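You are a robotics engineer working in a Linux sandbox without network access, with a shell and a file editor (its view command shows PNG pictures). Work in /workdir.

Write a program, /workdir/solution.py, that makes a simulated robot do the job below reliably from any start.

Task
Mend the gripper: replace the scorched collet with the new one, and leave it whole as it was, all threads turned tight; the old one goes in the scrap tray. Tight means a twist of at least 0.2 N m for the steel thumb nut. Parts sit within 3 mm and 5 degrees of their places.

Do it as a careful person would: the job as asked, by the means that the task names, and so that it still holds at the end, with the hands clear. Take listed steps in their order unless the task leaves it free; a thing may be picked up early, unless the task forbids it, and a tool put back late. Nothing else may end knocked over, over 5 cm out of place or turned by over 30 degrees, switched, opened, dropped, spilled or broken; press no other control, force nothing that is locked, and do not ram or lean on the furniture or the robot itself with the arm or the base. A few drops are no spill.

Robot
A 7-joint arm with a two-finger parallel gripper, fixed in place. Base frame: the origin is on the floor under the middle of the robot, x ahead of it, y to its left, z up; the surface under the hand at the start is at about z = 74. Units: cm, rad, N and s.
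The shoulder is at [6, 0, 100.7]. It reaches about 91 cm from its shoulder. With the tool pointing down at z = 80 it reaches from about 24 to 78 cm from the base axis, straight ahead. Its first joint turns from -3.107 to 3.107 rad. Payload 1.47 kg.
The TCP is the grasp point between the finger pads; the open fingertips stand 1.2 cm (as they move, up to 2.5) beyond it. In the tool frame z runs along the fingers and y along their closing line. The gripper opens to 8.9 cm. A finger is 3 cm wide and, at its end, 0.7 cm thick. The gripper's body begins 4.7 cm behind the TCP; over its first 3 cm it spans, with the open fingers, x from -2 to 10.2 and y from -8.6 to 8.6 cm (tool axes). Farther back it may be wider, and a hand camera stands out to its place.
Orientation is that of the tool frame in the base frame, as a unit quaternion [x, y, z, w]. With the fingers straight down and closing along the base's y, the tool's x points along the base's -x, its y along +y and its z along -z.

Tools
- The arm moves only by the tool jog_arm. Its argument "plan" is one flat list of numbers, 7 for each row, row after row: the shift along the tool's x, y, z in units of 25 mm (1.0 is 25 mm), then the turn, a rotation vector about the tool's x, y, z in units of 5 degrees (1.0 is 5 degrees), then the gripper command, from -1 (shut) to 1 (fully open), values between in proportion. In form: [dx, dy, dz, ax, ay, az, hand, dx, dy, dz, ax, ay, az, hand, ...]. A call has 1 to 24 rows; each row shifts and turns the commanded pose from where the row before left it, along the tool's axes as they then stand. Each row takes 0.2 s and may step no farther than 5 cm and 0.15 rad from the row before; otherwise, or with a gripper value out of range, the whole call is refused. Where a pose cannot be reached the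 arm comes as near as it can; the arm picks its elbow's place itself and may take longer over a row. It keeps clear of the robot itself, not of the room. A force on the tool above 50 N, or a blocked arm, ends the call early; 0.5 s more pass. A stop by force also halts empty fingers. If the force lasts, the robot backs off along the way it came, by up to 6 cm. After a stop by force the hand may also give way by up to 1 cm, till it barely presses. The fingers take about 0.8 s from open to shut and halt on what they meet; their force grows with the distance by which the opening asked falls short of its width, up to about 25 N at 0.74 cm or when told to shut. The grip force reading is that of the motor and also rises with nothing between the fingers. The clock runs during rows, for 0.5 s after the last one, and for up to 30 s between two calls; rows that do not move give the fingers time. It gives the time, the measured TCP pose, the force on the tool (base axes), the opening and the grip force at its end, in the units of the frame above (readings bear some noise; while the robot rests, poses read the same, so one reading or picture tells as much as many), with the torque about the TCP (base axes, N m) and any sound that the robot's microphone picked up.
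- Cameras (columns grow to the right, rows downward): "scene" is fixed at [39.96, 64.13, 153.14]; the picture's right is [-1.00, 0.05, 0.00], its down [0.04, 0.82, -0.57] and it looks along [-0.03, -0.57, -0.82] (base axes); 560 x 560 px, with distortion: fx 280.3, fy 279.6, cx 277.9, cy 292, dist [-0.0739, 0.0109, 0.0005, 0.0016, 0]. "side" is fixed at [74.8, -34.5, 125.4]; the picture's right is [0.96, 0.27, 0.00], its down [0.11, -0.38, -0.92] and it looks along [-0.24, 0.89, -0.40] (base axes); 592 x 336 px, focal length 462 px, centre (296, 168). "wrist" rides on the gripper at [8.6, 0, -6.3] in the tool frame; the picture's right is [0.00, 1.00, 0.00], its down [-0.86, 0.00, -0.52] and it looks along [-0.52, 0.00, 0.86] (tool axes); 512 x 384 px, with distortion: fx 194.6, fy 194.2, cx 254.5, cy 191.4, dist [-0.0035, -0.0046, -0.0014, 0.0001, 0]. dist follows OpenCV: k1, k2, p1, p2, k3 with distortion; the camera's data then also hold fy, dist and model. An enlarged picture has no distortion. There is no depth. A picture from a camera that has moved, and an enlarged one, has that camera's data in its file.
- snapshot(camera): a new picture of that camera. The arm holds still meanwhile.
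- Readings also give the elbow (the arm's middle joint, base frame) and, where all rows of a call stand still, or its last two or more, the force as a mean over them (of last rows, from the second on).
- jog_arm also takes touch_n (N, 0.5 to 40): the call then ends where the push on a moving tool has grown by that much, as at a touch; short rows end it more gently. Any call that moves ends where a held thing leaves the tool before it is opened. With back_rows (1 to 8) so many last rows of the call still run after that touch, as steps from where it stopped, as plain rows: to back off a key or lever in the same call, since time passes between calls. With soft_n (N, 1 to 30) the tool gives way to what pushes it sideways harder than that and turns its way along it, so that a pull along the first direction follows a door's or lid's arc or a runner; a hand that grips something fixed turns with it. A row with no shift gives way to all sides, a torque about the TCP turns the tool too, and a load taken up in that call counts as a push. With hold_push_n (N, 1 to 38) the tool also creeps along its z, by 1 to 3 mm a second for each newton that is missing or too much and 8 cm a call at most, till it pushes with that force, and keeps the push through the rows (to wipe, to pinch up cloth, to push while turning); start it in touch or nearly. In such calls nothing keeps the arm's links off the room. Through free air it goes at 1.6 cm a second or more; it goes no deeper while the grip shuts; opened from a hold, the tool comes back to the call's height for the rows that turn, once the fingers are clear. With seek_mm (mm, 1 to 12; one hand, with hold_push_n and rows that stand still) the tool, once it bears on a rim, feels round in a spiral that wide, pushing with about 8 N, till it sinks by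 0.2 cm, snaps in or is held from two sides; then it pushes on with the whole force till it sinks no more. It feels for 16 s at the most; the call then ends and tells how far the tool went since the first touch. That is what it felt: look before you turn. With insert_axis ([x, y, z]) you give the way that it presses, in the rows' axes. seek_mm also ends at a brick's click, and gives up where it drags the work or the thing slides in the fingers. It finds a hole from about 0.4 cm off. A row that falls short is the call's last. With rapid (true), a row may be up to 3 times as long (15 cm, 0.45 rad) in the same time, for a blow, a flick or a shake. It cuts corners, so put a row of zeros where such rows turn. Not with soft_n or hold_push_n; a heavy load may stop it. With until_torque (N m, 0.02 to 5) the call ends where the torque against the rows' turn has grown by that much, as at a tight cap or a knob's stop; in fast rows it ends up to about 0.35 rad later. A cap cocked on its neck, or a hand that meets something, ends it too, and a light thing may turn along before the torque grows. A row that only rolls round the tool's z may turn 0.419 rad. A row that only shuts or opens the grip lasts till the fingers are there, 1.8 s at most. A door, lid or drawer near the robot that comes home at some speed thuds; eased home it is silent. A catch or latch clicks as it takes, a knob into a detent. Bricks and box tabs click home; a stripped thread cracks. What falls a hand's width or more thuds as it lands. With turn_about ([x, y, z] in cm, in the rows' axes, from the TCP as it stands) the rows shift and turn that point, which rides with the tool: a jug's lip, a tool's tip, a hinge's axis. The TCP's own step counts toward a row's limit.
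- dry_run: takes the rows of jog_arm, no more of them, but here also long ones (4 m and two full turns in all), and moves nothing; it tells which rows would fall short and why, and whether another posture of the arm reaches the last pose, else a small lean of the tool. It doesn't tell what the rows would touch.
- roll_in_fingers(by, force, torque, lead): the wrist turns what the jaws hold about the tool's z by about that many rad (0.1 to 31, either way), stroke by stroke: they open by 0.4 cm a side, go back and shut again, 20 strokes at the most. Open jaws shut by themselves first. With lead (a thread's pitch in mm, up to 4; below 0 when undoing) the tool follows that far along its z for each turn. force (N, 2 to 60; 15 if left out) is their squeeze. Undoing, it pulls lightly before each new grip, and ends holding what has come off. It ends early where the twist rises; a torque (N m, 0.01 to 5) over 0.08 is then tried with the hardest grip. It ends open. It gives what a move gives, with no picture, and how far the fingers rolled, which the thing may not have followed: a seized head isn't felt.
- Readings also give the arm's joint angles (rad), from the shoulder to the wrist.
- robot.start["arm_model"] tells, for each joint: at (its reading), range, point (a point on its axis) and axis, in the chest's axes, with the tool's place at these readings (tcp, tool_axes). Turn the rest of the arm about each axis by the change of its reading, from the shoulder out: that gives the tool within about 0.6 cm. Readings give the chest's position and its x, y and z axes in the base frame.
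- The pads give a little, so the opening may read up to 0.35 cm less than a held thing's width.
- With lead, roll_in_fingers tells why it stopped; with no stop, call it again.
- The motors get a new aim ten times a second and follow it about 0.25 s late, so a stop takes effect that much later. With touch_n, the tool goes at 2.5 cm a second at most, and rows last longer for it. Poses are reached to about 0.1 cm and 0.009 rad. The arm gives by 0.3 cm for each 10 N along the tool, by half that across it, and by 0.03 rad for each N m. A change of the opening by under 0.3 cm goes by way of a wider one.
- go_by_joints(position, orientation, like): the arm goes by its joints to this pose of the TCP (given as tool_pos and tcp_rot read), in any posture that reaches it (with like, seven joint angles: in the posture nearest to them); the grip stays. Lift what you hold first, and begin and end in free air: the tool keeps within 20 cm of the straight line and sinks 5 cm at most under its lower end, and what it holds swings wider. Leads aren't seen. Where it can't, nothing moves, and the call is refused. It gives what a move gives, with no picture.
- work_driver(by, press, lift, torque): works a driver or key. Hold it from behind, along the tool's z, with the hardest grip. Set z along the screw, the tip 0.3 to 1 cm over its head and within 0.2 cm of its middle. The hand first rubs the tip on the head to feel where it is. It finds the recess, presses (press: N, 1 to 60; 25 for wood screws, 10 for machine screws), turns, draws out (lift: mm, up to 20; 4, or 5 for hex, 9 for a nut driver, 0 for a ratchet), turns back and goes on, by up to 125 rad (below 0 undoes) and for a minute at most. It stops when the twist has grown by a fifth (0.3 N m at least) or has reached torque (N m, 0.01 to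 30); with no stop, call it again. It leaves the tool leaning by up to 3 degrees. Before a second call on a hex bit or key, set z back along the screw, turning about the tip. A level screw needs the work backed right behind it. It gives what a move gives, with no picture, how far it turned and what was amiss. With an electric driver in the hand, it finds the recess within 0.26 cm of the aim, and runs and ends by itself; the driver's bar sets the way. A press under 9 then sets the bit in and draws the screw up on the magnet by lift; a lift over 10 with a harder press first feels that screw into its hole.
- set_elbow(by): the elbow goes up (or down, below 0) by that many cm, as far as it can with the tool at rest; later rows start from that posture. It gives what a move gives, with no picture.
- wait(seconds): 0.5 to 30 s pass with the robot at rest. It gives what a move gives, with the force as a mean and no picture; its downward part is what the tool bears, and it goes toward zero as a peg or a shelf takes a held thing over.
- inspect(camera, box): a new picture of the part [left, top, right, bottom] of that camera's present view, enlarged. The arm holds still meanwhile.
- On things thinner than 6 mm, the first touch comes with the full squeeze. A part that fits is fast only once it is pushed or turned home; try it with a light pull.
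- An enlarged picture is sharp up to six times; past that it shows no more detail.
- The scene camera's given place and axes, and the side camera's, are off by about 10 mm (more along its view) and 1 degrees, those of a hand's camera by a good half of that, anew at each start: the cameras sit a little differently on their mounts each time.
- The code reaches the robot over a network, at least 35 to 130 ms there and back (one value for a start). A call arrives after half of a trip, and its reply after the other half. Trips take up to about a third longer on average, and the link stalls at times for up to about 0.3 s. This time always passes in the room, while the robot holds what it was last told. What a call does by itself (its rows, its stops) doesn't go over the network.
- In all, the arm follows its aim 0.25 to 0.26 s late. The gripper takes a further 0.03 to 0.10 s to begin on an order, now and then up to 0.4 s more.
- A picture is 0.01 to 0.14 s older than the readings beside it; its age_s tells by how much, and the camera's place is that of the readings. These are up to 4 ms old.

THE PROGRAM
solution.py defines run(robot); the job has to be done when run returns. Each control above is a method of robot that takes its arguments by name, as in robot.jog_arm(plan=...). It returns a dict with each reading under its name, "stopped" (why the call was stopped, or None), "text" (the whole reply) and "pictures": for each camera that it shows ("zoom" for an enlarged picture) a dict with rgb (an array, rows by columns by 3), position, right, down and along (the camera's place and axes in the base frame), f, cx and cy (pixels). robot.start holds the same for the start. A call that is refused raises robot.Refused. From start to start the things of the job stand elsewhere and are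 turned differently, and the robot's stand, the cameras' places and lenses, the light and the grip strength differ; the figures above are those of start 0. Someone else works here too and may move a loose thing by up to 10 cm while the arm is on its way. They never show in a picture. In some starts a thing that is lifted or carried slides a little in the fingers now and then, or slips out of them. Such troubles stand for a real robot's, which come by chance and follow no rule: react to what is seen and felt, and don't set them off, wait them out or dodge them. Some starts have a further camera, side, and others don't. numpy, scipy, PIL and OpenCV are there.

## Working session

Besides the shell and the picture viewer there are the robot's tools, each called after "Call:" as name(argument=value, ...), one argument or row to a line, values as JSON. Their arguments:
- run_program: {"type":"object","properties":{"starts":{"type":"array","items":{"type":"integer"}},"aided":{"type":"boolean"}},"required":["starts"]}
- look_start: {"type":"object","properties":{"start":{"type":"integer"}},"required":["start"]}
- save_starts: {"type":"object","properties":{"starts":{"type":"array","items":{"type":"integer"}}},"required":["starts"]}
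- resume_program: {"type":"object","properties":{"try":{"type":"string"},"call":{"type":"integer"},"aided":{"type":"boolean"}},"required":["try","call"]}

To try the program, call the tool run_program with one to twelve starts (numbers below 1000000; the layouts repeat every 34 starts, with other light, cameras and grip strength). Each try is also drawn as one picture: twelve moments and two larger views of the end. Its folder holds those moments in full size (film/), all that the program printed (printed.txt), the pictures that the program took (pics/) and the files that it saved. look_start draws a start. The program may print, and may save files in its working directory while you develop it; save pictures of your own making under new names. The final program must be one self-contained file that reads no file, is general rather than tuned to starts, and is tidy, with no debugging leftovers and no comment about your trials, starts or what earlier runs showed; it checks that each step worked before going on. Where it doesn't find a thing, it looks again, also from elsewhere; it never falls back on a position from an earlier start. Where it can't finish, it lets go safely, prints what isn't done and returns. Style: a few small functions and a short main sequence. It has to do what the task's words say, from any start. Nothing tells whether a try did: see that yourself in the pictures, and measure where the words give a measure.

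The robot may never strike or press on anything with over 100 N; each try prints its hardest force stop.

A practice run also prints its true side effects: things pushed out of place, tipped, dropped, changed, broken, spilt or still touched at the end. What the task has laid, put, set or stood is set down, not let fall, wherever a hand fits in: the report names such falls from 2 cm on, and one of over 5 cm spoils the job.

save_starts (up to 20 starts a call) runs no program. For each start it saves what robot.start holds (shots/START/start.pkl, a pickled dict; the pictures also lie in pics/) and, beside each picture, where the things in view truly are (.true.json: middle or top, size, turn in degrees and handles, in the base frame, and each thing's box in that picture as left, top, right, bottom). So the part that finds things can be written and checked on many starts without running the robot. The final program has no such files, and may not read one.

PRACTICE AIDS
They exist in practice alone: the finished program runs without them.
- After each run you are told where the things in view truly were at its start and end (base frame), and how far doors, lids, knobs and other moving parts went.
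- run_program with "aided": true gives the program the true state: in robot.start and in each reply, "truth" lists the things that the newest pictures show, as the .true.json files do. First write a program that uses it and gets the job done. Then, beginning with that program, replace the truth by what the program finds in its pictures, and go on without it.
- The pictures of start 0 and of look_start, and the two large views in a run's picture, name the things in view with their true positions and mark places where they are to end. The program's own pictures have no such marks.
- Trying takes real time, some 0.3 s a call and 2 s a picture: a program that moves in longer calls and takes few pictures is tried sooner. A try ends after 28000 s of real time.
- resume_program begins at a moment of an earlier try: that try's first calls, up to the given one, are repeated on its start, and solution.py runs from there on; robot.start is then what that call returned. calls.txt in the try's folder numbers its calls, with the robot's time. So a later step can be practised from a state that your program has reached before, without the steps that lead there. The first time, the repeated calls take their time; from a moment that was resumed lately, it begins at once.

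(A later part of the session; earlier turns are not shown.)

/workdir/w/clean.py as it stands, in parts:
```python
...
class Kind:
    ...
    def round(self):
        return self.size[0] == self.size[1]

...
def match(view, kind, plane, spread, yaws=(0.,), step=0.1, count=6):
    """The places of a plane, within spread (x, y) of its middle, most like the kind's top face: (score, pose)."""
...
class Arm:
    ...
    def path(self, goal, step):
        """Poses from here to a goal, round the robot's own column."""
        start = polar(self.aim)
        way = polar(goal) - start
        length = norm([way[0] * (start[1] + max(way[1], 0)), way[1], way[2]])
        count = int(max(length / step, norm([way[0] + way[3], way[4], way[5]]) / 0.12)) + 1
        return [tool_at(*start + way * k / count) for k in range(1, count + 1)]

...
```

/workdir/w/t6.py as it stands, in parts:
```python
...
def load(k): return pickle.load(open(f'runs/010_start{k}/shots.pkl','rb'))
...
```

Call:
run_program(
  starts=[408,409,410,411,412,413,414,415,416,417,418,419],
)

```text
start 408: the program ran to its end; ended at 1316 s after 678 calls; force stops 0; side effects: none; picture: runs/032_start408/film.png
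truly, at the start (base frame, cm): collet middle [60.2, 32.5, 81.8], turned -45.0 degrees; new collet middle [75.6, 43.0, 76.0], turned -157.0 degrees; collet middle [65.3, 27.4, 81.8], turned -45.0 degrees; collet middle [67.8, 24.8, 81.8], turned -45.0 degrees; silver keeper plate middle [64.0, 28.6, 80.6], turned -45.0 degrees; black stripper plate middle [64.0, 28.6, 83.4], turned -45.0 degrees; white spacer middle [70.2, 22.4, 82.0], turned -45.0 degrees; steel thumb nut middle [57.8, 34.9, 84.5], turned -45.0 degrees; steel thumb nut middle [70.2, 22.4, 84.5], turned -45.0 degrees; scorched collet middle [62.7, 29.9, 81.8], turned -45.0 degrees; scrap top [42.1, 46.1, 74.4], turned -74.0 degrees; scrap tray middle [42.1, 46.1, 75.5], turned -74.0 degrees
truly, at the end (base frame, cm): collet middle [60.2, 32.5, 81.8], turned -45.0 degrees; new collet middle [62.8, 29.9, 81.8], turned 125.0 degrees; collet middle [65.3, 27.4, 81.8], turned -45.0 degrees; collet middle [67.8, 24.8, 81.8], turned -45.0 degrees; silver keeper plate middle [64.1, 28.6, 80.6], turned -45.0 degrees; black stripper plate middle [64.1, 28.7, 83.4], turned -45.0 degrees; white spacer middle [57.8, 34.8, 82.0], turned -45.0 degrees; white spacer middle [70.3, 22.4, 82.0], turned -45.0 degrees; steel thumb nut middle [57.8, 34.9, 84.5], turned -47.0 degrees; steel thumb nut middle [70.2, 22.4, 84.5], turned -114.0 degrees; scorched collet middle [41.9, 45.9, 76.4], turned 52.0 degrees; scrap top [42.1, 46.1, 74.4], turned -74.0 degrees; scrap tray middle [42.1, 46.1, 75.5], turned -74.0 degrees

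start 409: the program ran to its end; ended at 1354 s after 688 calls; force stops 0; side effects: none; picture: runs/032_start409/film.png
truly, at the start (base frame, cm): collet middle [60.5, -9.6, 81.8], turned -90.0 degrees; new collet middle [71.0, -11.0, 76.0], turned 139.0 degrees; collet middle [60.5, -16.8, 81.8], turned -90.0 degrees; collet middle [60.5, -20.4, 81.8], turned -90.0 degrees; silver keeper plate middle [60.5, -15.0, 80.6], turned -90.0 degrees; black stripper plate middle [60.5, -15.0, 83.4], turned -90.0 degrees; white spacer middle [60.5, -6.2, 82.0], turned -90.0 degrees; white spacer middle [60.5, -23.8, 82.0], turned -90.0 degrees; steel thumb nut middle [60.5, -6.2, 84.5], turned -90.0 degrees; steel thumb nut middle [60.5, -23.8, 84.5], turned -90.0 degrees; scorched collet middle [60.5, -13.2, 81.8], turned -90.0 degrees; scrap top [62.1, 6.3, 74.4], turned -100.0 degrees; scrap tray middle [62.1, 6.3, 75.5], turned -100.0 degrees
truly, at the end (base frame, cm): collet middle [60.5, -9.6, 81.8], turned -90.0 degrees; new collet middle [60.6, -13.2, 81.8], turned -99.0 degrees; collet middle [60.5, -16.8, 81.8], turned -90.0 degrees; collet middle [60.5, -20.4, 81.8], turned -90.0 degrees; silver keeper plate middle [60.6, -15.0, 80.6], turned -90.0 degrees; black stripper plate middle [60.6, -14.9, 83.4], turned -90.0 degrees; white spacer middle [60.6, -23.8, 82.0], turned -90.0 degrees; steel thumb nut middle [60.5, -6.2, 84.5], turned -95.0 degrees; steel thumb nut middle [60.5, -23.8, 84.5], turned -162.0 degrees; scorched collet middle [62.1, 6.3, 76.4], turned -173.0 degrees; scrap top [62.1, 6.3, 74.4], turned -100.0 degrees; scrap tray middle [62.1, 6.3, 75.5], turned -100.0 degrees; leaflet middle [90.4, -14.4, 87.3],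 turned -80.0 degrees

start 410: the program ran to its end; ended at 1287 s after 658 calls; force stops 0; side effects: none; picture: runs/032_start410/film.png
truly, at the start (base frame, cm): collet middle [60.2, 32.5, 81.8], turned -45.0 degrees; new collet middle [81.7, 22.8, 76.0], turned -35.0 degrees; collet middle [65.3, 27.4, 81.8], turned -45.0 degrees; collet middle [67.8, 24.8, 81.8], turned -45.0 degrees; silver keeper plate middle [64.0, 28.6, 80.6], turned -45.0 degrees; black stripper plate middle [64.0, 28.6, 83.4], turned -45.0 degrees; white spacer middle [57.8, 34.9, 82.0], turned -45.0 degrees; white spacer middle [70.2, 22.4, 82.0], turned -45.0 degrees; steel thumb nut middle [57.8, 34.9, 84.5], turned -45.0 degrees; steel thumb nut middle [70.2, 22.4, 84.5], turned -45.0 degrees; scorched collet middle [62.7, 29.9, 81.8], turned -45.0 degrees; scrap top [41.3, 48.1, 74.4], turned -31.0 degrees; scrap tray middle [41.3, 48.1, 75.5], turned -31.0 degrees
truly, at the end (base frame, cm): collet middle [60.2, 32.5, 81.8], turned -45.0 degrees; new collet middle [62.8, 29.9, 81.8], turned 83.0 degrees; collet middle [65.3, 27.4, 81.8], turned -45.0 degrees; collet middle [67.8, 24.8, 81.8], turned -45.0 degrees; silver keeper plate middle [64.1, 28.6, 80.6], turned -45.0 degrees; black stripper plate middle [64.1, 28.6, 83.4], turned -45.0 degrees; white spacer middle [57.8, 34.9, 82.0], turned -45.0 degrees; white spacer middle [70.2, 22.5, 82.0], turned -45.0 degrees; steel thumb nut middle [57.8, 34.9, 84.5], turned -54.0 degrees; steel thumb nut middle [70.2, 22.4, 84.5], turned -141.0 degrees; scorched collet middle [41.3, 48.2, 76.4], turned -126.0 degrees; scrap top [41.3, 48.1, 74.4], turned -31.0 degrees; scrap tray middle [41.3,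 48.1, 75.5], turned -31.0 degrees

start 411: the program ran to its end; ended at 5173 s after 2061 calls; force stops 0; side effects: none; picture: runs/032_start411/film.png
truly, at the start (base frame, cm): collet middle [60.5, -19.6, 81.8], turned -90.0 degrees; new collet middle [54.6, -47.8, 76.0], turned -165.0 degrees; collet middle [60.5, -26.8, 81.8], turned -90.0 degrees; collet middle [60.5, -30.4, 81.8], turned -90.0 degrees; silver keeper plate middle [60.5, -25.0, 80.6], turned -90.0 degrees; black stripper plate middle [60.5, -25.0, 83.4], turned -90.0 degrees; white spacer middle [60.5, -33.8, 82.0], turned -90.0 degrees; steel thumb nut middle [60.5, -16.2, 84.5], turned -90.0 degrees; steel thumb nut middle [60.5, -33.8, 84.5], turned -90.0 degrees; scorched collet middle [60.5, -23.2, 81.8], turned -90.0 degrees; scrap top [69.7, 2.1, 74.4], turned -99.0 degrees
truly, at the end (base frame, cm): collet middle [60.5, -19.6, 81.8], turned -90.0 degrees; new collet middle [60.6, -23.2, 81.8], turned -39.0 degrees; collet middle [60.5, -26.8, 81.8], turned -90.0 degrees; collet middle [60.5, -30.4, 81.8], turned -90.0 degrees; silver keeper plate middle [60.6, -24.9, 80.6], turned -90.0 degrees; black stripper plate middle [38.6, -52.4, 74.4], turned -90.0 degrees; white spacer middle [60.6, -16.2, 82.0], turned -90.0 degrees; white spacer middle [18.8, 0.6, 5.3], turned 79.0 degrees; steel thumb nut middle [38.1, -16.5, 74.7], turned 153.0 degrees; steel thumb nut middle [37.9, -29.3, 74.7], turned 124.0 degrees; scorched collet middle [69.7, 2.0, 76.4], turned -178.0 degrees; scrap top [69.7, 2.1, 74.4], turned -99.0 degrees
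Stopped: the spacer couldn't be moved. Not done: put together, tighten nuts, check.

start 412: the program ran to its end; ended at 1389 s after 690 calls; force stops 0; side effects: none; picture: runs/032_start412/film.png
truly, at the start (base frame, cm): collet middle [56.6, 36.0, 81.8], turned -45.0 degrees; new collet middle [63.6, 14.9, 76.0], turned 13.0 degrees; collet middle [61.7, 30.9, 81.8], turned -45.0 degrees; collet middle [64.3, 28.4, 81.8], turned -45.0 degrees; silver keeper plate middle [60.5, 32.2, 80.6], turned -45.0 degrees; black stripper plate middle [60.5, 32.2, 83.4], turned -45.0 degrees; white spacer middle [66.7, 26.0, 82.0], turned -45.0 degrees; steel thumb nut middle [54.2, 38.4, 84.5], turned -45.0 degrees; steel thumb nut middle [66.7, 26.0, 84.5], turned -45.0 degrees; scorched collet middle [59.2, 33.4, 81.8], turned -45.0 degrees; scrap top [38.6, 46.0, 74.4], turned -72.0 degrees
truly, at the end (base frame, cm): collet middle [56.7, 36.0, 81.8], turned -45.0 degrees; new collet middle [59.2, 33.4, 81.8], turned 133.0 degrees; collet middle [61.7, 30.9, 81.8], turned -45.0 degrees; collet middle [64.3, 28.4, 81.8], turned -45.0 degrees; silver keeper plate middle [60.5, 32.1, 80.6], turned -45.0 degrees; black stripper plate middle [60.5, 32.2, 83.4], turned -45.0 degrees; white spacer middle [54.2, 38.4, 82.0], turned -45.0 degrees; white spacer middle [66.7, 25.9, 82.0], turned -45.0 degrees; steel thumb nut middle [54.2, 38.4, 84.5], turned -144.0 degrees; steel thumb nut middle [66.7, 25.9, 84.5], turned -101.0 degrees; scorched collet middle [38.6, 46.0, 76.4], turned -126.0 degrees; scrap top [38.6, 46.0, 74.4], turned -72.0 degrees; scrap tray middle [38.6, 46.0, 75.5], turned -72.0 degrees; leaflet middle [74.0, 53.2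, 87.3], turned -43.0 degrees

start 413: the program ran to its end; ended at 1509 s after 753 calls; force stops 0; side effects: none; picture: runs/032_start413/film.png
truly, at the start (base frame, cm): collet middle [60.5, -4.6, 81.8], turned -90.0 degrees; new collet middle [74.1, -20.8, 76.0], turned -122.0 degrees; collet middle [60.5, -11.8, 81.8], turned -90.0 degrees; collet middle [60.5, -15.4, 81.8], turned -90.0 degrees; silver keeper plate middle [60.5, -10.0, 80.6], turned -90.0 degrees; black stripper plate middle [60.5, -10.0, 83.4], turned -90.0 degrees; white spacer middle [60.5, -1.2, 82.0], turned -90.0 degrees; white spacer middle [60.5, -18.8, 82.0], turned -90.0 degrees; steel thumb nut middle [60.5, -1.2, 84.5], turned -90.0 degrees; steel thumb nut middle [60.5, -18.8, 84.5], turned -90.0 degrees; scorched collet middle [60.5, -8.2, 81.8], turned -90.0 degrees; scrap top [53.8, 16.7, 74.4], turned -98.0 degrees; scrap tray middle [53.8, 16.7, 75.5], turned -98.0 degrees
truly, at the end (base frame, cm): collet middle [60.5, -4.6, 81.8], turned -90.0 degrees; new collet middle [60.6, -8.2, 81.8], turned -137.0 degrees; collet middle [60.5, -11.8, 81.8], turned -90.0 degrees; collet middle [60.5, -15.4, 81.8], turned -90.0 degrees; silver keeper plate middle [60.6, -10.0, 80.6], turned -90.0 degrees; black stripper plate middle [60.6, -10.0, 83.4], turned -90.0 degrees; white spacer middle [60.6, -1.1, 82.0], turned -90.0 degrees; white spacer middle [60.4, -18.8, 82.0], turned -90.0 degrees; steel thumb nut middle [60.5, -1.2, 84.5], turned 162.0 degrees; steel thumb nut middle [60.5, -18.8, 84.5], turned -175.0 degrees; scorched collet middle [53.9, 16.7, 76.4], turned 19.0 degrees; scrap top [53.8, 16.7, 74.4], turned -98.0 degrees; scrap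 tray middle [53.8, 16.7, 75.5], turned -98.0 degrees

start 414: the program ran to its end; ended at 1432 s after 731 calls; force stops 0; side effects: none; picture: runs/032_start414/film.png
truly, at the start (base frame, cm): collet middle [53.1, 46.6, 81.8], turned -45.0 degrees; new collet middle [63.5, 47.3, 76.0], turned -4.0 degrees; collet middle [58.2, 41.5, 81.8], turned -45.0 degrees; collet middle [60.7, 39.0, 81.8], turned -45.0 degrees; silver keeper plate middle [56.9, 42.8, 80.6], turned -45.0 degrees; black stripper plate middle [56.9, 42.8, 83.4], turned -45.0 degrees; white spacer middle [63.1, 36.6, 82.0], turned -45.0 degrees; steel thumb nut middle [50.7, 49.0, 84.5], turned -45.0 degrees; steel thumb nut middle [63.1, 36.6, 84.5], turned -45.0 degrees; scorched collet middle [55.6, 44.1, 81.8], turned -45.0 degrees; scrap top [40.2, 59.7, 74.4], turned -63.0 degrees
truly, at the end (base frame, cm): collet middle [53.1, 46.6, 81.8], turned -45.0 degrees; new collet middle [55.7, 44.1, 81.8], turned 90.0 degrees; collet middle [58.2, 41.5, 81.8], turned -45.0 degrees; collet middle [60.7, 38.9, 81.8], turned -45.0 degrees; silver keeper plate middle [57.0, 42.8, 80.6], turned -45.0 degrees; black stripper plate middle [57.0, 42.8, 83.4], turned -45.0 degrees; white spacer middle [63.1, 36.6, 82.0], turned -45.0 degrees; steel thumb nut middle [50.7, 49.0, 84.5], turned -47.0 degrees; steel thumb nut middle [63.1, 36.6, 84.5], turned -71.0 degrees; scorched collet middle [40.3, 59.7, 76.4], turned -120.0 degrees; scrap top [40.2, 59.7, 74.4], turned -63.0 degrees; scrap tray middle [40.2, 59.7, 75.5], turned -63.0 degrees

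start 415: the program ran to its end; ended at 1433 s after 739 calls; force stops 0; side effects: none; picture: runs/032_start415/film.png
truly, at the start (base frame, cm): collet middle [60.5, -14.6, 81.8], turned -90.0 degrees; new collet middle [57.9, -37.5, 76.0], turned 109.0 degrees; collet middle [60.5, -21.8, 81.8], turned -90.0 degrees; collet middle [60.5, -25.4, 81.8], turned -90.0 degrees; silver keeper plate middle [60.5, -20.0, 80.6], turned -90.0 degrees; black stripper plate middle [60.5, -20.0, 83.4], turned -90.0 degrees; white spacer middle [60.5, -11.2, 82.0], turned -90.0 degrees; steel thumb nut middle [60.5, -11.2, 84.5], turned -90.0 degrees; steel thumb nut middle [60.5, -28.8, 84.5], turned -90.0 degrees; scorched collet middle [60.5, -18.2, 81.8], turned -90.0 degrees; scrap top [53.1, 8.1, 74.4], turned -62.0 degrees
truly, at the end (base frame, cm): collet middle [60.5, -14.6, 81.8], turned -90.0 degrees; new collet middle [60.5, -18.3, 81.8], turned -114.0 degrees; collet middle [60.5, -21.8, 81.8], turned -90.0 degrees; collet middle [60.5, -25.4, 81.8], turned -90.0 degrees; silver keeper plate middle [60.5, -20.1, 80.6], turned -90.0 degrees; black stripper plate middle [60.5, -20.1, 83.4], turned -90.0 degrees; white spacer middle [60.5, -11.2, 82.0], turned -90.0 degrees; steel thumb nut middle [60.5, -11.2, 84.5], turned -96.0 degrees; steel thumb nut middle [60.5, -28.8, 84.5], turned -171.0 degrees; scorched collet middle [53.0, 8.0, 76.4], turned -170.0 degrees; scrap top [53.1, 8.1, 74.4], turned -62.0 degrees; scrap tray middle [53.1, 8.1, 75.5], turned -62.0 degrees; leaflet middle [89.9, -11.4, 87.3], turned -72.0 degrees

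start 416: the program ran to its end; ended at 1318 s after 705 calls; force stops 0; side effects: none; picture: runs/032_start416/film.png
truly, at the start (base frame, cm): collet middle [60.5, -24.6, 81.8], turned -90.0 degrees; new collet middle [68.1, -37.8, 76.0], turned 137.0 degrees; collet middle [60.5, -31.8, 81.8], turned -90.0 degrees; collet middle [60.5, -35.4, 81.8], turned -90.0 degrees; silver keeper plate middle [60.5, -30.0, 80.6], turned -90.0 degrees; black stripper plate middle [60.5, -30.0, 83.4], turned -90.0 degrees; white spacer middle [60.5, -21.2, 82.0], turned -90.0 degrees; white spacer middle [60.5, -38.8, 82.0], turned -90.0 degrees; steel thumb nut middle [60.5, -21.2, 84.5], turned -90.0 degrees; steel thumb nut middle [60.5, -38.8, 84.5], turned -90.0 degrees; scorched collet middle [60.5, -28.2, 81.8], turned -90.0 degrees; scrap top [63.7, 1.3, 74.4], turned -116.0 degrees; scrap tray middle [63.7, 1.3, 75.5], turned -116.0 degrees
truly, at the end (base frame, cm): collet middle [60.5, -24.6, 81.8], turned -90.0 degrees; new collet middle [60.5, -28.2, 81.8], turned -125.0 degrees; collet middle [60.5, -31.8, 81.8], turned -90.0 degrees; collet middle [60.5, -35.4, 81.8], turned -90.0 degrees; silver keeper plate middle [60.5, -30.0, 80.6], turned -90.0 degrees; black stripper plate middle [60.5, -30.0, 83.4], turned -90.0 degrees; white spacer middle [60.5, -21.2, 82.0], turned -91.0 degrees; white spacer middle [60.6, -38.8, 82.0], turned -90.0 degrees; steel thumb nut middle [60.5, -21.2, 84.5], turned 162.0 degrees; steel thumb nut middle [60.5, -38.8, 84.5], turned 175.0 degrees; scorched collet middle [63.6, 1.3, 76.4], turned -179.0 degrees; scrap top [63.7, 1.3, 74.4], turned -116.0 degrees; scrap tray middle [63.7, 1.3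, 75.5], turned -116.0 degrees; leaflet middle [83.2, -22.1, 87.3], turned -90.0 degrees

start 417: the program ran to its end; ended at 1325 s after 683 calls; force stops 0; side effects: none; picture: runs/032_start417/film.png
truly, at the start (base frame, cm): collet middle [60.2, 32.5, 81.8], turned -45.0 degrees; new collet middle [68.9, 39.2, 76.0], turned -57.0 degrees; collet middle [65.3, 27.4, 81.8], turned -45.0 degrees; collet middle [67.8, 24.8, 81.8], turned -45.0 degrees; silver keeper plate middle [64.0, 28.6, 80.6], turned -45.0 degrees; black stripper plate middle [64.0, 28.6, 83.4], turned -45.0 degrees; white spacer middle [57.8, 34.9, 82.0], turned -45.0 degrees; steel thumb nut middle [57.8, 34.9, 84.5], turned -45.0 degrees; steel thumb nut middle [70.2, 22.4, 84.5], turned -45.0 degrees; scorched collet middle [62.7, 29.9, 81.8], turned -45.0 degrees; scrap top [43.4, 48.0, 74.4], turned -12.0 degrees
truly, at the end (base frame, cm): collet middle [60.2, 32.4, 81.8], turned -45.0 degrees; new collet middle [62.8, 29.9, 81.8], turned 180.0 degrees; collet middle [65.3, 27.4, 81.8], turned -45.0 degrees; collet middle [67.8, 24.8, 81.8], turned -45.0 degrees; silver keeper plate middle [64.1, 28.6, 80.6], turned -45.0 degrees; black stripper plate middle [64.1, 28.6, 83.4], turned -45.0 degrees; white spacer middle [57.8, 34.9, 82.0], turned -44.0 degrees; steel thumb nut middle [57.8, 34.9, 84.5], turned 48.0 degrees; steel thumb nut middle [70.2, 22.4, 84.5], turned -111.0 degrees; scorched collet middle [43.2, 47.9, 76.4], turned 52.0 degrees; scrap top [43.4, 48.0, 74.4], turned -12.0 degrees; scrap tray middle [43.4, 48.0, 75.5], turned -12.0 degrees

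start 418: the program ran to its end; ended at 1338 s after 663 calls; force stops 0; side effects: none; picture: runs/032_start418/film.png
truly, at the start (base frame, cm): collet middle [56.6, 43.1, 81.8], turned -45.0 degrees; new collet middle [61.2, 55.7, 76.0], turned -105.0 degrees; collet middle [61.7, 38.0, 81.8], turned -45.0 degrees; collet middle [64.3, 35.4, 81.8], turned -45.0 degrees; silver keeper plate middle [60.5, 39.2, 80.6], turned -45.0 degrees; black stripper plate middle [60.5, 39.2, 83.4], turned -45.0 degrees; white spacer middle [54.2, 45.5, 82.0], turned -45.0 degrees; white spacer middle [66.7, 33.0, 82.0], turned -45.0 degrees; steel thumb nut middle [54.2, 45.5, 84.5], turned -45.0 degrees; steel thumb nut middle [66.7, 33.0, 84.5], turned -45.0 degrees; scorched collet middle [59.2, 40.5, 81.8], turned -45.0 degrees; scrap top [46.6, 59.5, 74.4], turned -10.0 degrees
truly, at the end (base frame, cm): collet middle [56.6, 43.1, 81.8], turned -45.0 degrees; new collet middle [59.2, 40.5, 81.8], turned -16.0 degrees; collet middle [61.7, 38.0, 81.8], turned -45.0 degrees; collet middle [64.3, 35.4, 81.8], turned -45.0 degrees; silver keeper plate middle [60.5, 39.2, 80.6], turned -45.0 degrees; black stripper plate middle [60.5, 39.2, 83.4], turned -45.0 degrees; white spacer middle [54.2, 45.4, 82.0], turned -44.0 degrees; white spacer middle [66.7, 33.0, 82.0], turned -45.0 degrees; steel thumb nut middle [54.2, 45.5, 84.5], turned -51.0 degrees; steel thumb nut middle [66.7, 33.0, 84.5], turned -109.0 degrees; scorched collet middle [47.1, 59.8, 76.4], turned -124.0 degrees; scrap top [46.6, 59.5, 74.4], turned -10.0 degrees; scrap tray middle [46.6, 59.5, 75.5], turned -10.0 degrees

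start 419: the program ran to its end; ended at 1726 s after 848 calls; force stops 0; side effects: none; picture: runs/032_start419/film.png
truly, at the start (base frame, cm): collet middle [53.1, 39.5, 81.8], turned -45.0 degrees; new collet middle [84.5, 26.3, 76.0], turned 7.0 degrees; collet middle [58.2, 34.4, 81.8], turned -45.0 degrees; collet middle [60.7, 31.9, 81.8], turned -45.0 degrees; silver keeper plate middle [56.9, 35.7, 80.6], turned -45.0 degrees; black stripper plate middle [56.9, 35.7, 83.4], turned -45.0 degrees; white spacer middle [63.1, 29.5, 82.0], turned -45.0 degrees; steel thumb nut middle [50.7, 41.9, 84.5], turned -45.0 degrees; steel thumb nut middle [63.1, 29.5, 84.5], turned -45.0 degrees; scorched collet middle [55.6, 37.0, 81.8], turned -45.0 degrees; scrap top [46.4, 54.3, 74.4], turned -47.0 degrees; scrap tray middle [46.4, 54.3, 75.5], turned -47.0 degrees
truly, at the end (base frame, cm): collet middle [53.1, 39.5, 81.8], turned -45.0 degrees; new collet middle [55.7, 37.0, 81.8], turned 18.0 degrees; collet middle [58.2, 34.4, 81.8], turned -45.0 degrees; collet middle [60.8, 31.9, 81.8], turned -45.0 degrees; silver keeper plate middle [57.0, 35.8, 80.6], turned -45.0 degrees; black stripper plate middle [57.0, 35.7, 83.4], turned -45.0 degrees; white spacer middle [63.2, 29.5, 82.0], turned -44.0 degrees; steel thumb nut middle [50.7, 41.9, 84.5], turned 149.0 degrees; steel thumb nut middle [63.1, 29.5, 84.5], turned -92.0 degrees; scorched collet middle [46.3, 54.3, 76.4], turned -127.0 degrees; scrap top [46.4, 54.3, 74.4], turned -47.0 degrees; scrap tray middle [46.4, 54.3, 75.5], turned -47.0 degrees; leaflet middle [67.1, 62.9, 87.3], turned -51.0 degrees
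```

```bash
cd /workdir; ls runs/032_start411; ls runs/032_start411/pics | wc -l; wc runs/032_start411/calls.txt; head -5 runs/032_start411/calls.txt | cut -c1-300; grep -n -i "left the tool\|thud" runs/032_start*/calls.txt | cut -c1-250 | head -40
```

```text
calls.txt
film
film.png
pics
printed.txt
solution.py
1538
 2061  8244 43802 runs/032_start411/calls.txt
1 0.8 s jog_arm
2 3.2 s jog_arm
3 5.9 s go_by_joints
4 8.2 s jog_arm
5 8.3 s inspect
```

View /workdir/runs/032_start411/film.png

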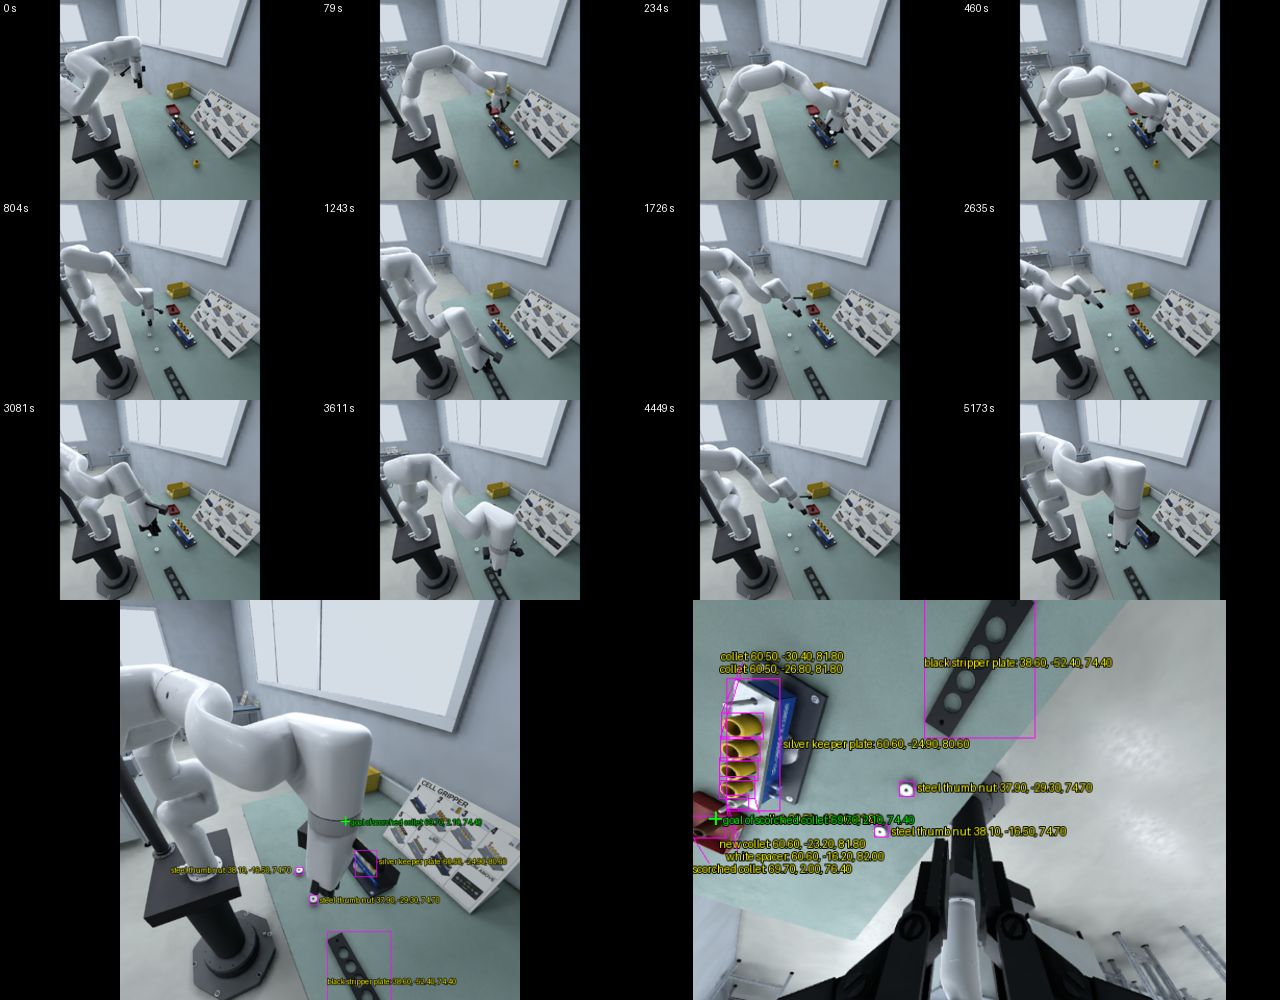

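```bash
cd /workdir && awk '$2>735 && $2<900' runs/032_start411/calls.txt | tr '\n' ';' ; echo; ls runs/032_start411/pics | head -8; cat runs/032_start411/pics/$(ls runs/032_start411/pics | grep json | sed -n 50p); ls runs/032_start411/film
```

```text
343 735.2 s jog_arm;344 739.0 s jog_arm;345 744.5 s jog_arm;346 745.5 s jog_arm;347 746.5 s jog_arm;348 747.5 s jog_arm;349 749.3 s jog_arm;350 749.4 s inspect;351 751.0 s jog_arm;352 754.2 s jog_arm;353 755.2 s jog_arm;354 757.8 s jog_arm;355 758.9 s jog_arm;356 760.7 s jog_arm;357 760.8 s inspect;358 763.0 s jog_arm;359 764.0 s jog_arm;360 765.0 s jog_arm;361 766.0 s jog_arm;362 767.0 s jog_arm;363 768.1 s jog_arm;364 769.1 s jog_arm;365 770.1 s jog_arm;366 771.1 s jog_arm;367 772.1 s jog_arm;368 777.5 s jog_arm;369 779.1 s jog_arm;370 780.4 s jog_arm;371 782.0 s jog_arm;372 783.4 s jog_arm;373 787.8 s jog_arm;374 787.9 s inspect;375 789.6 s jog_arm;376 791.4 s jog_arm;377 792.2 s jog_arm;378 793.8 s jog_arm;379 795.7 s go_by_joints;380 797.7 s jog_arm;381 802.9 s jog_arm;382 804.0 s jog_arm;383 806.6 s jog_arm;384 806.7 s inspect;385 808.2 s jog_arm;386 811.4 s jog_arm;387 812.2 s jog_arm;388 815.4 s jog_arm;389 816.8 s jog_arm;390 818.6 s jog_arm;391 818.8 s inspect;392 820.0 s jog_arm;393 821.0 s jog_arm;394 822.0 s jog_arm;395 823.0 s jog_arm;396 828.7 s jog_arm;397 830.0 s jog_arm;398 831.2 s jog_arm;399 832.6 s jog_arm;400 837.0 s jog_arm;401 837.1 s inspect;402 838.3 s jog_arm;403 840.1 s jog_arm;404 845.4 s jog_arm;405 846.4 s jog_arm;406 847.4 s jog_arm;407 850.0 s jog_arm;408 850.1 s inspect;409 851.5 s jog_arm;410 854.7 s jog_arm;411 856.2 s jog_arm;412 861.0 s jog_arm;413 861.8 s jog_arm;414 864.1 s jog_arm;415 865.1 s jog_arm;416 866.5 s jog_arm;417 867.5 s jog_arm;418 872.5 s jog_arm;419 873.5 s jog_arm;420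 875.3 s jog_arm;421 876.8 s go_by_joints;422 879.0 s jog_arm;423 879.1 s inspect;424 880.3 s jog_arm;425 884.9 s jog_arm;426 887.3 s jog_arm;427 889.9 s jog_arm;428 891.3 s jog_arm;429 892.5 s jog_arm;430 895.9 s jog_arm;
000_scene.json
000_scene.png
000_side.json
000_side.png
000_wrist.json
000_wrist.png
006_zoom.json
006_zoom.png
{"position": [51.14, -24.56, 100.79], "right": [-0.4753, -0.8799, 0.0007], "down": [-0.8799, 0.4753, -0.0022], "along": [0.0016, -0.0017, -1.0], "f": 801.8, "cx": 243.6, "cy": 302.7, "age_s": 0.033}00_0s.png
01_79s.png
02_234s.png
03_460s.png
04_804s.png
05_1243s.png
06_1726s.png
07_2635s.png
08_3081s.png
09_3611s.png
10_4449s.png
11_5173s.png
```

```bash
cd /workdir && cat > w/mont.py <<'E'
import sys,glob,os,json,cv2,numpy as np
r,a,b=sys.argv[1],int(sys.argv[2]),int(sys.argv[3])
T={int(l.split()[0]):l.split()[1] for l in open(r+'/calls.txt')}
fs=sorted((int(os.path.basename(f).split('_')[0]),f) for f in glob.glob(r+'/pics/*_zoom.png'))
ims=[]
for n,f in fs:
    if a<=n<=b:
        im=cv2.resize(cv2.imread(f),(400,300)); j=json.load(open(f[:-3]+'json'))
        cv2.putText(im,'%d %ss %s'%(n,T.get(n-1),np.round(j['position'])),(4,16),0,0.5,(0,0,255),1); ims.append(im)
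while len(ims)%4: ims.append(ims[0]*0)
cv2.imwrite('/workdir/w/m.png',np.vstack([np.hstack(ims[i:i+4]) for i in range(0,len(ims),4)]))
E
python3 w/mont.py runs/032_start411 370 480; ls runs/032_start411/pics | grep zoom.png | sort -n | sed -n 40,70p | tr '\n' ' '
```

```text
451_zoom.png 459_zoom.png 474_zoom.png 484_zoom.png 486_zoom.png 488_zoom.png 490_zoom.png 492_zoom.png 494_zoom.png 496_zoom.png 499_zoom.png 501_zoom.png 503_zoom.png 505_zoom.png 507_zoom.png 509_zoom.png 511_zoom.png 513_zoom.png 515_zoom.png 517_zoom.png 519_zoom.png 522_zoom.png 524_zoom.png 526_zoom.png 528_zoom.png 530_zoom.png 532_zoom.png 534_zoom.png 536_zoom.png 538_zoom.png 540_zoom.png 
```

View /workdir/w/m.png

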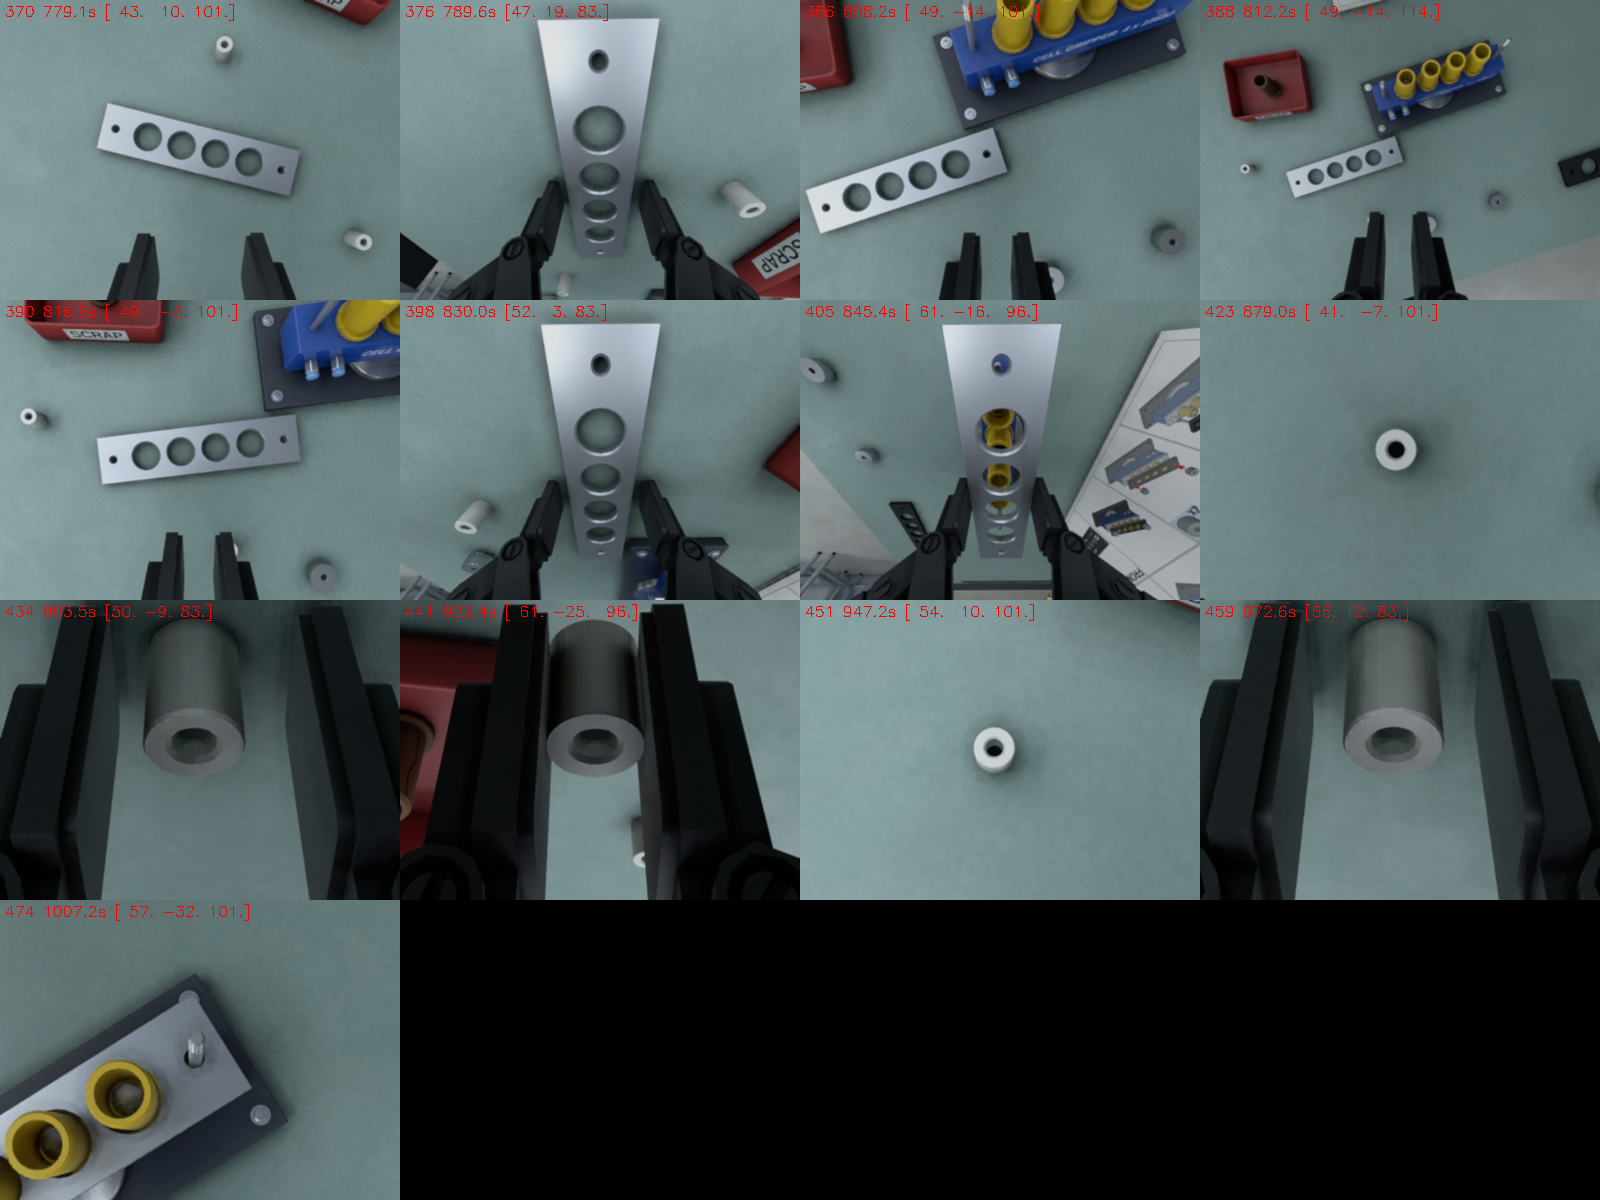

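```bash
cd /workdir && awk '$2>905 && $2<1060' runs/032_start411/calls.txt | tr '\n' ';' ; python3 w/mont.py runs/032_start411 474 517
```

```text
435 918.7 s jog_arm;436 918.8 s inspect;437 921.0 s jog_arm;438 921.1 s inspect;439 923.3 s jog_arm;440 923.4 s inspect;441 925.4 s jog_arm;442 925.6 s inspect;443 928.2 s jog_arm;444 928.3 s inspect;445 943.0 s jog_arm;446 943.1 s inspect;447 945.2 s jog_arm;448 945.3 s inspect;449 947.1 s jog_arm;450 947.2 s inspect;451 949.3 s jog_arm;452 949.4 s inspect;453 951.6 s jog_arm;454 951.8 s inspect;455 954.8 s jog_arm;456 954.9 s inspect;457 972.5 s jog_arm;458 972.6 s inspect;459 976.1 s jog_arm;460 976.2 s inspect;461 978.4 s jog_arm;462 978.5 s inspect;463 980.3 s jog_arm;464 980.4 s inspect;465 984.4 s jog_arm;466 984.8 s inspect;467 999.8 s jog_arm;468 999.9 s inspect;469 1002.3 s jog_arm;470 1002.4 s inspect;471 1004.4 s jog_arm;472 1004.5 s inspect;473 1007.2 s jog_arm;474 1007.3 s inspect;475 1010.8 s jog_arm;476 1010.9 s inspect;477 1025.8 s jog_arm;478 1026.0 s inspect;479 1028.4 s jog_arm;480 1028.5 s inspect;481 1030.4 s jog_arm;482 1030.5 s inspect;483 1032.7 s jog_arm;484 1032.8 s inspect;485 1036.8 s jog_arm;486 1036.9 s inspect;487 1042.5 s jog_arm;488 1042.6 s inspect;489 1051.1 s jog_arm;490 1051.2 s inspect;491 1053.4 s jog_arm;492 1053.5 s inspect;493 1057.8 s jog_arm;494 1057.9 s inspect;
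```

View /workdir/w/m.png

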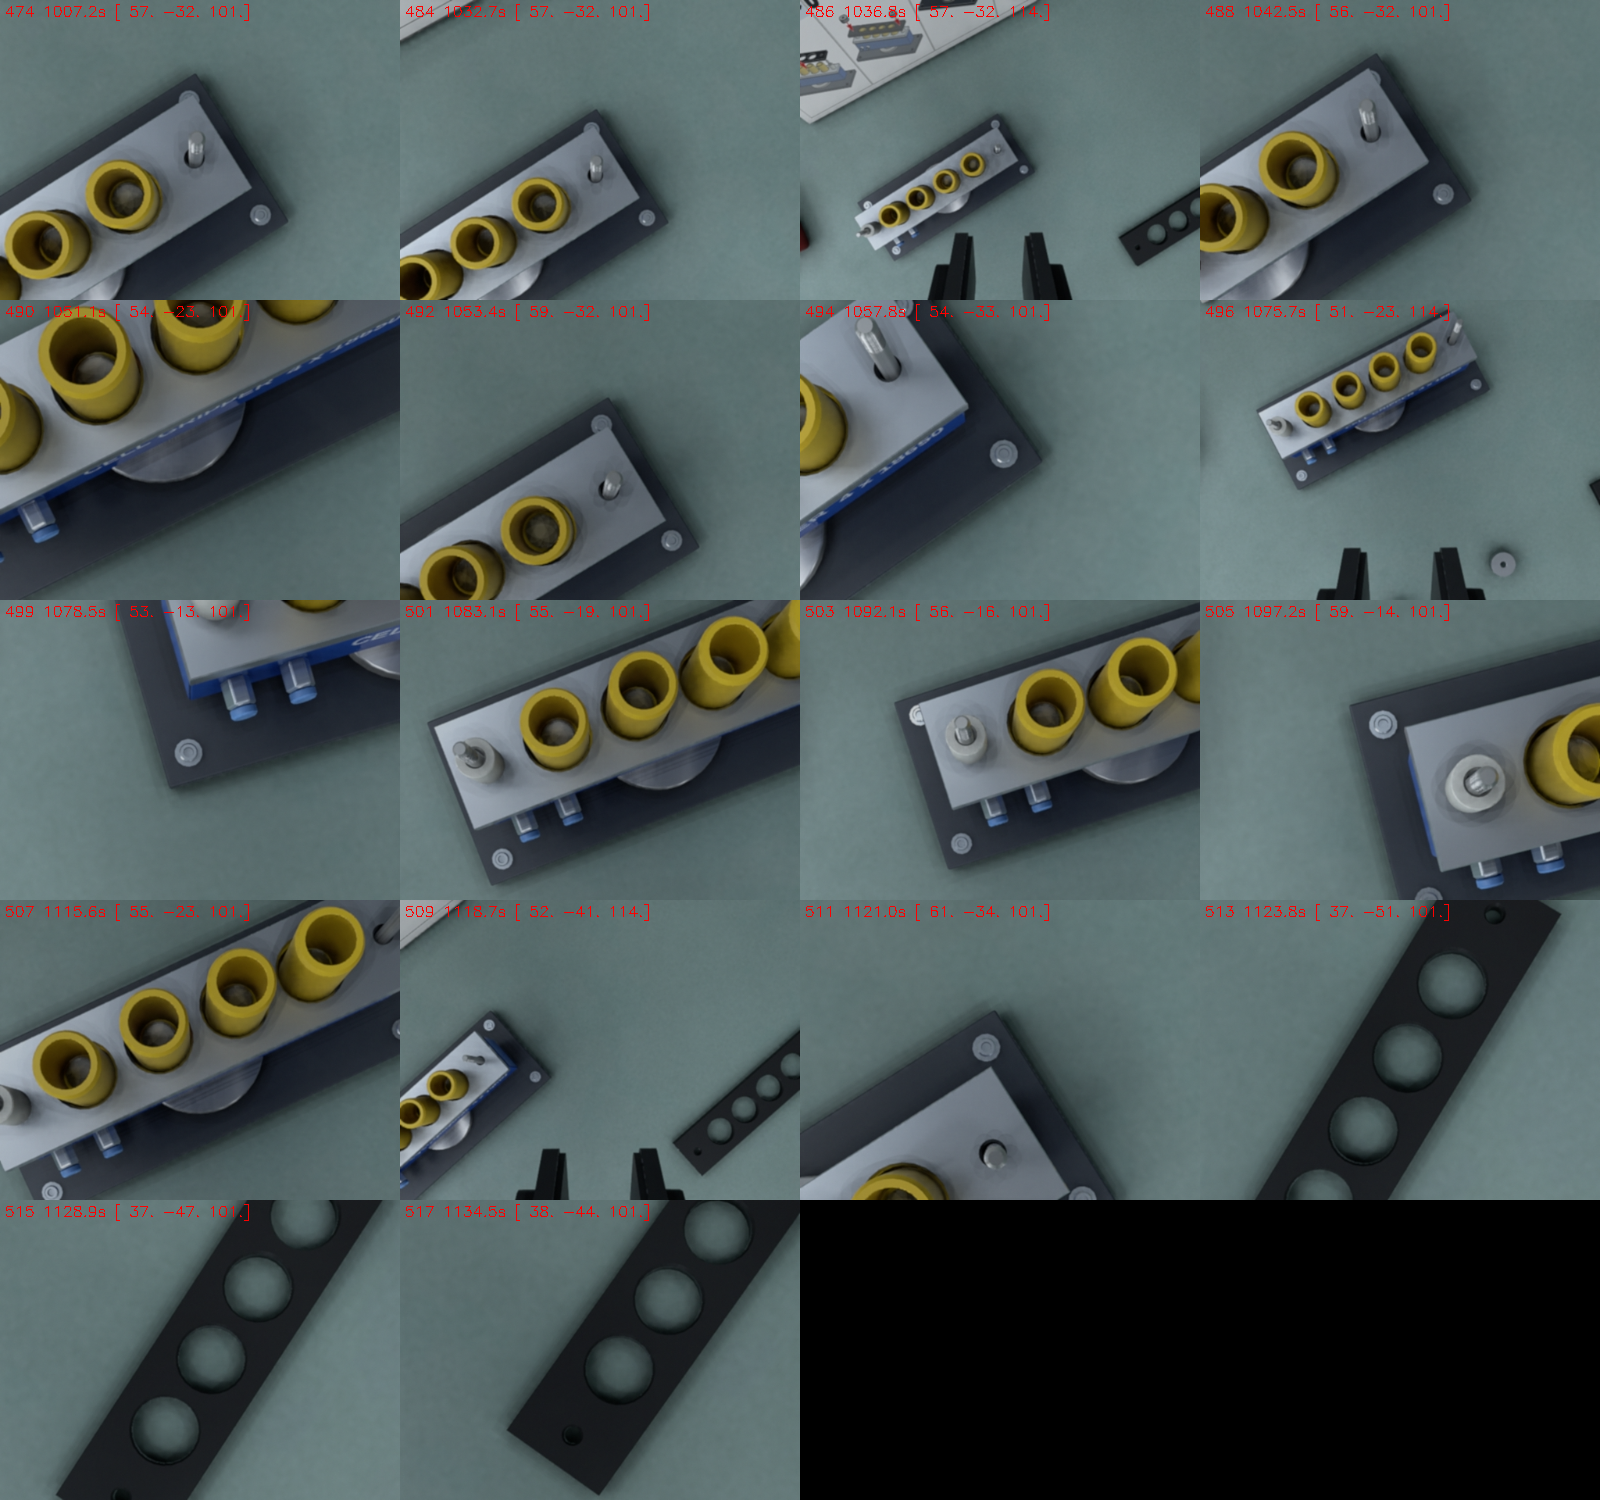

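```bash
cd /workdir && cat > w/weak.py <<'E'
import glob,re,os
for f in sorted(glob.glob('/workdir/runs/0[12][0-9]*/log.txt')+glob.glob('/workdir/runs/03*/log.txt')):
    L=open(f).read().split('\n'); out=[]; cur=None; seq=[]
    for i,l in enumerate(L):
        if l.startswith('CARRY') and 'RAISED' not in l:
            if seq and any(s[0]<=0.7 for s in seq): out.append((name,seq))
            name=l[6:]; seq=[]
        if l.startswith(' FIND') and 'RAISED' not in l: cur=[0,'?']; seq.append(cur); inf=True
        if l.startswith(' TAKE') or l.startswith(' DRAG'):
            inf=False
            if cur: cur[1]='miss' if 'RAISED' in l else 'ok'
        if l.startswith('RECOVER') or l.startswith('CHECK') or l.startswith('TAKE_APART'): inf=False; cur=None
        m=re.match(r'  recognise .* -> ([-0-9.]+) ',l)
        if m and cur and inf: cur[0]=max(cur[0],float(m.group(1)))
    if out and int(os.path.basename(os.path.dirname(f))[:3])>=18: print(os.path.basename(os.path.dirname(f)),out)
E
python3 w/weak.py | cut -c1-330 | tail -40
python3 - <<'E'
import glob,json,os,numpy as np
r='/workdir/runs/032_start411'
for n,f in sorted((int(os.path.basename(f).split('_')[0]),f) for f in glob.glob(r+'/pics/*_zoom.json')):
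    j=json.load(open(f))
    if n>460 and j['position'][2]<97: print(n,j['position'],end='; ')
E
```

```text
607 [43.22, -54.17, 83.81]; 863 [46.45, -43.38, 83.99]; 975 [32.41, -53.25, 84.0]; 1086 [30.16, -45.18, 83.78]; 1201 [39.65, -38.42, 83.96]; 1319 [43.17, -57.96, 83.97]; 1539 [46.55, -50.19, 83.93]; 1659 [38.71, -55.65, 84.05]; 1779 [42.83, -61.6, 83.99]; 1892 [39.54, -47.07, 88.49]; 2014 [38.97, -48.01, 88.49]; 2136 [38.66, -46.04, 88.41]; Traceback (most recent call last):
  File "/workdir/w/weak.py", line 6, in <module>
    if seq and any(s[0]<=0.7 for s in seq): out.append((name,seq))
                                                        ^^^^
NameError: name 'name' is not defined
```

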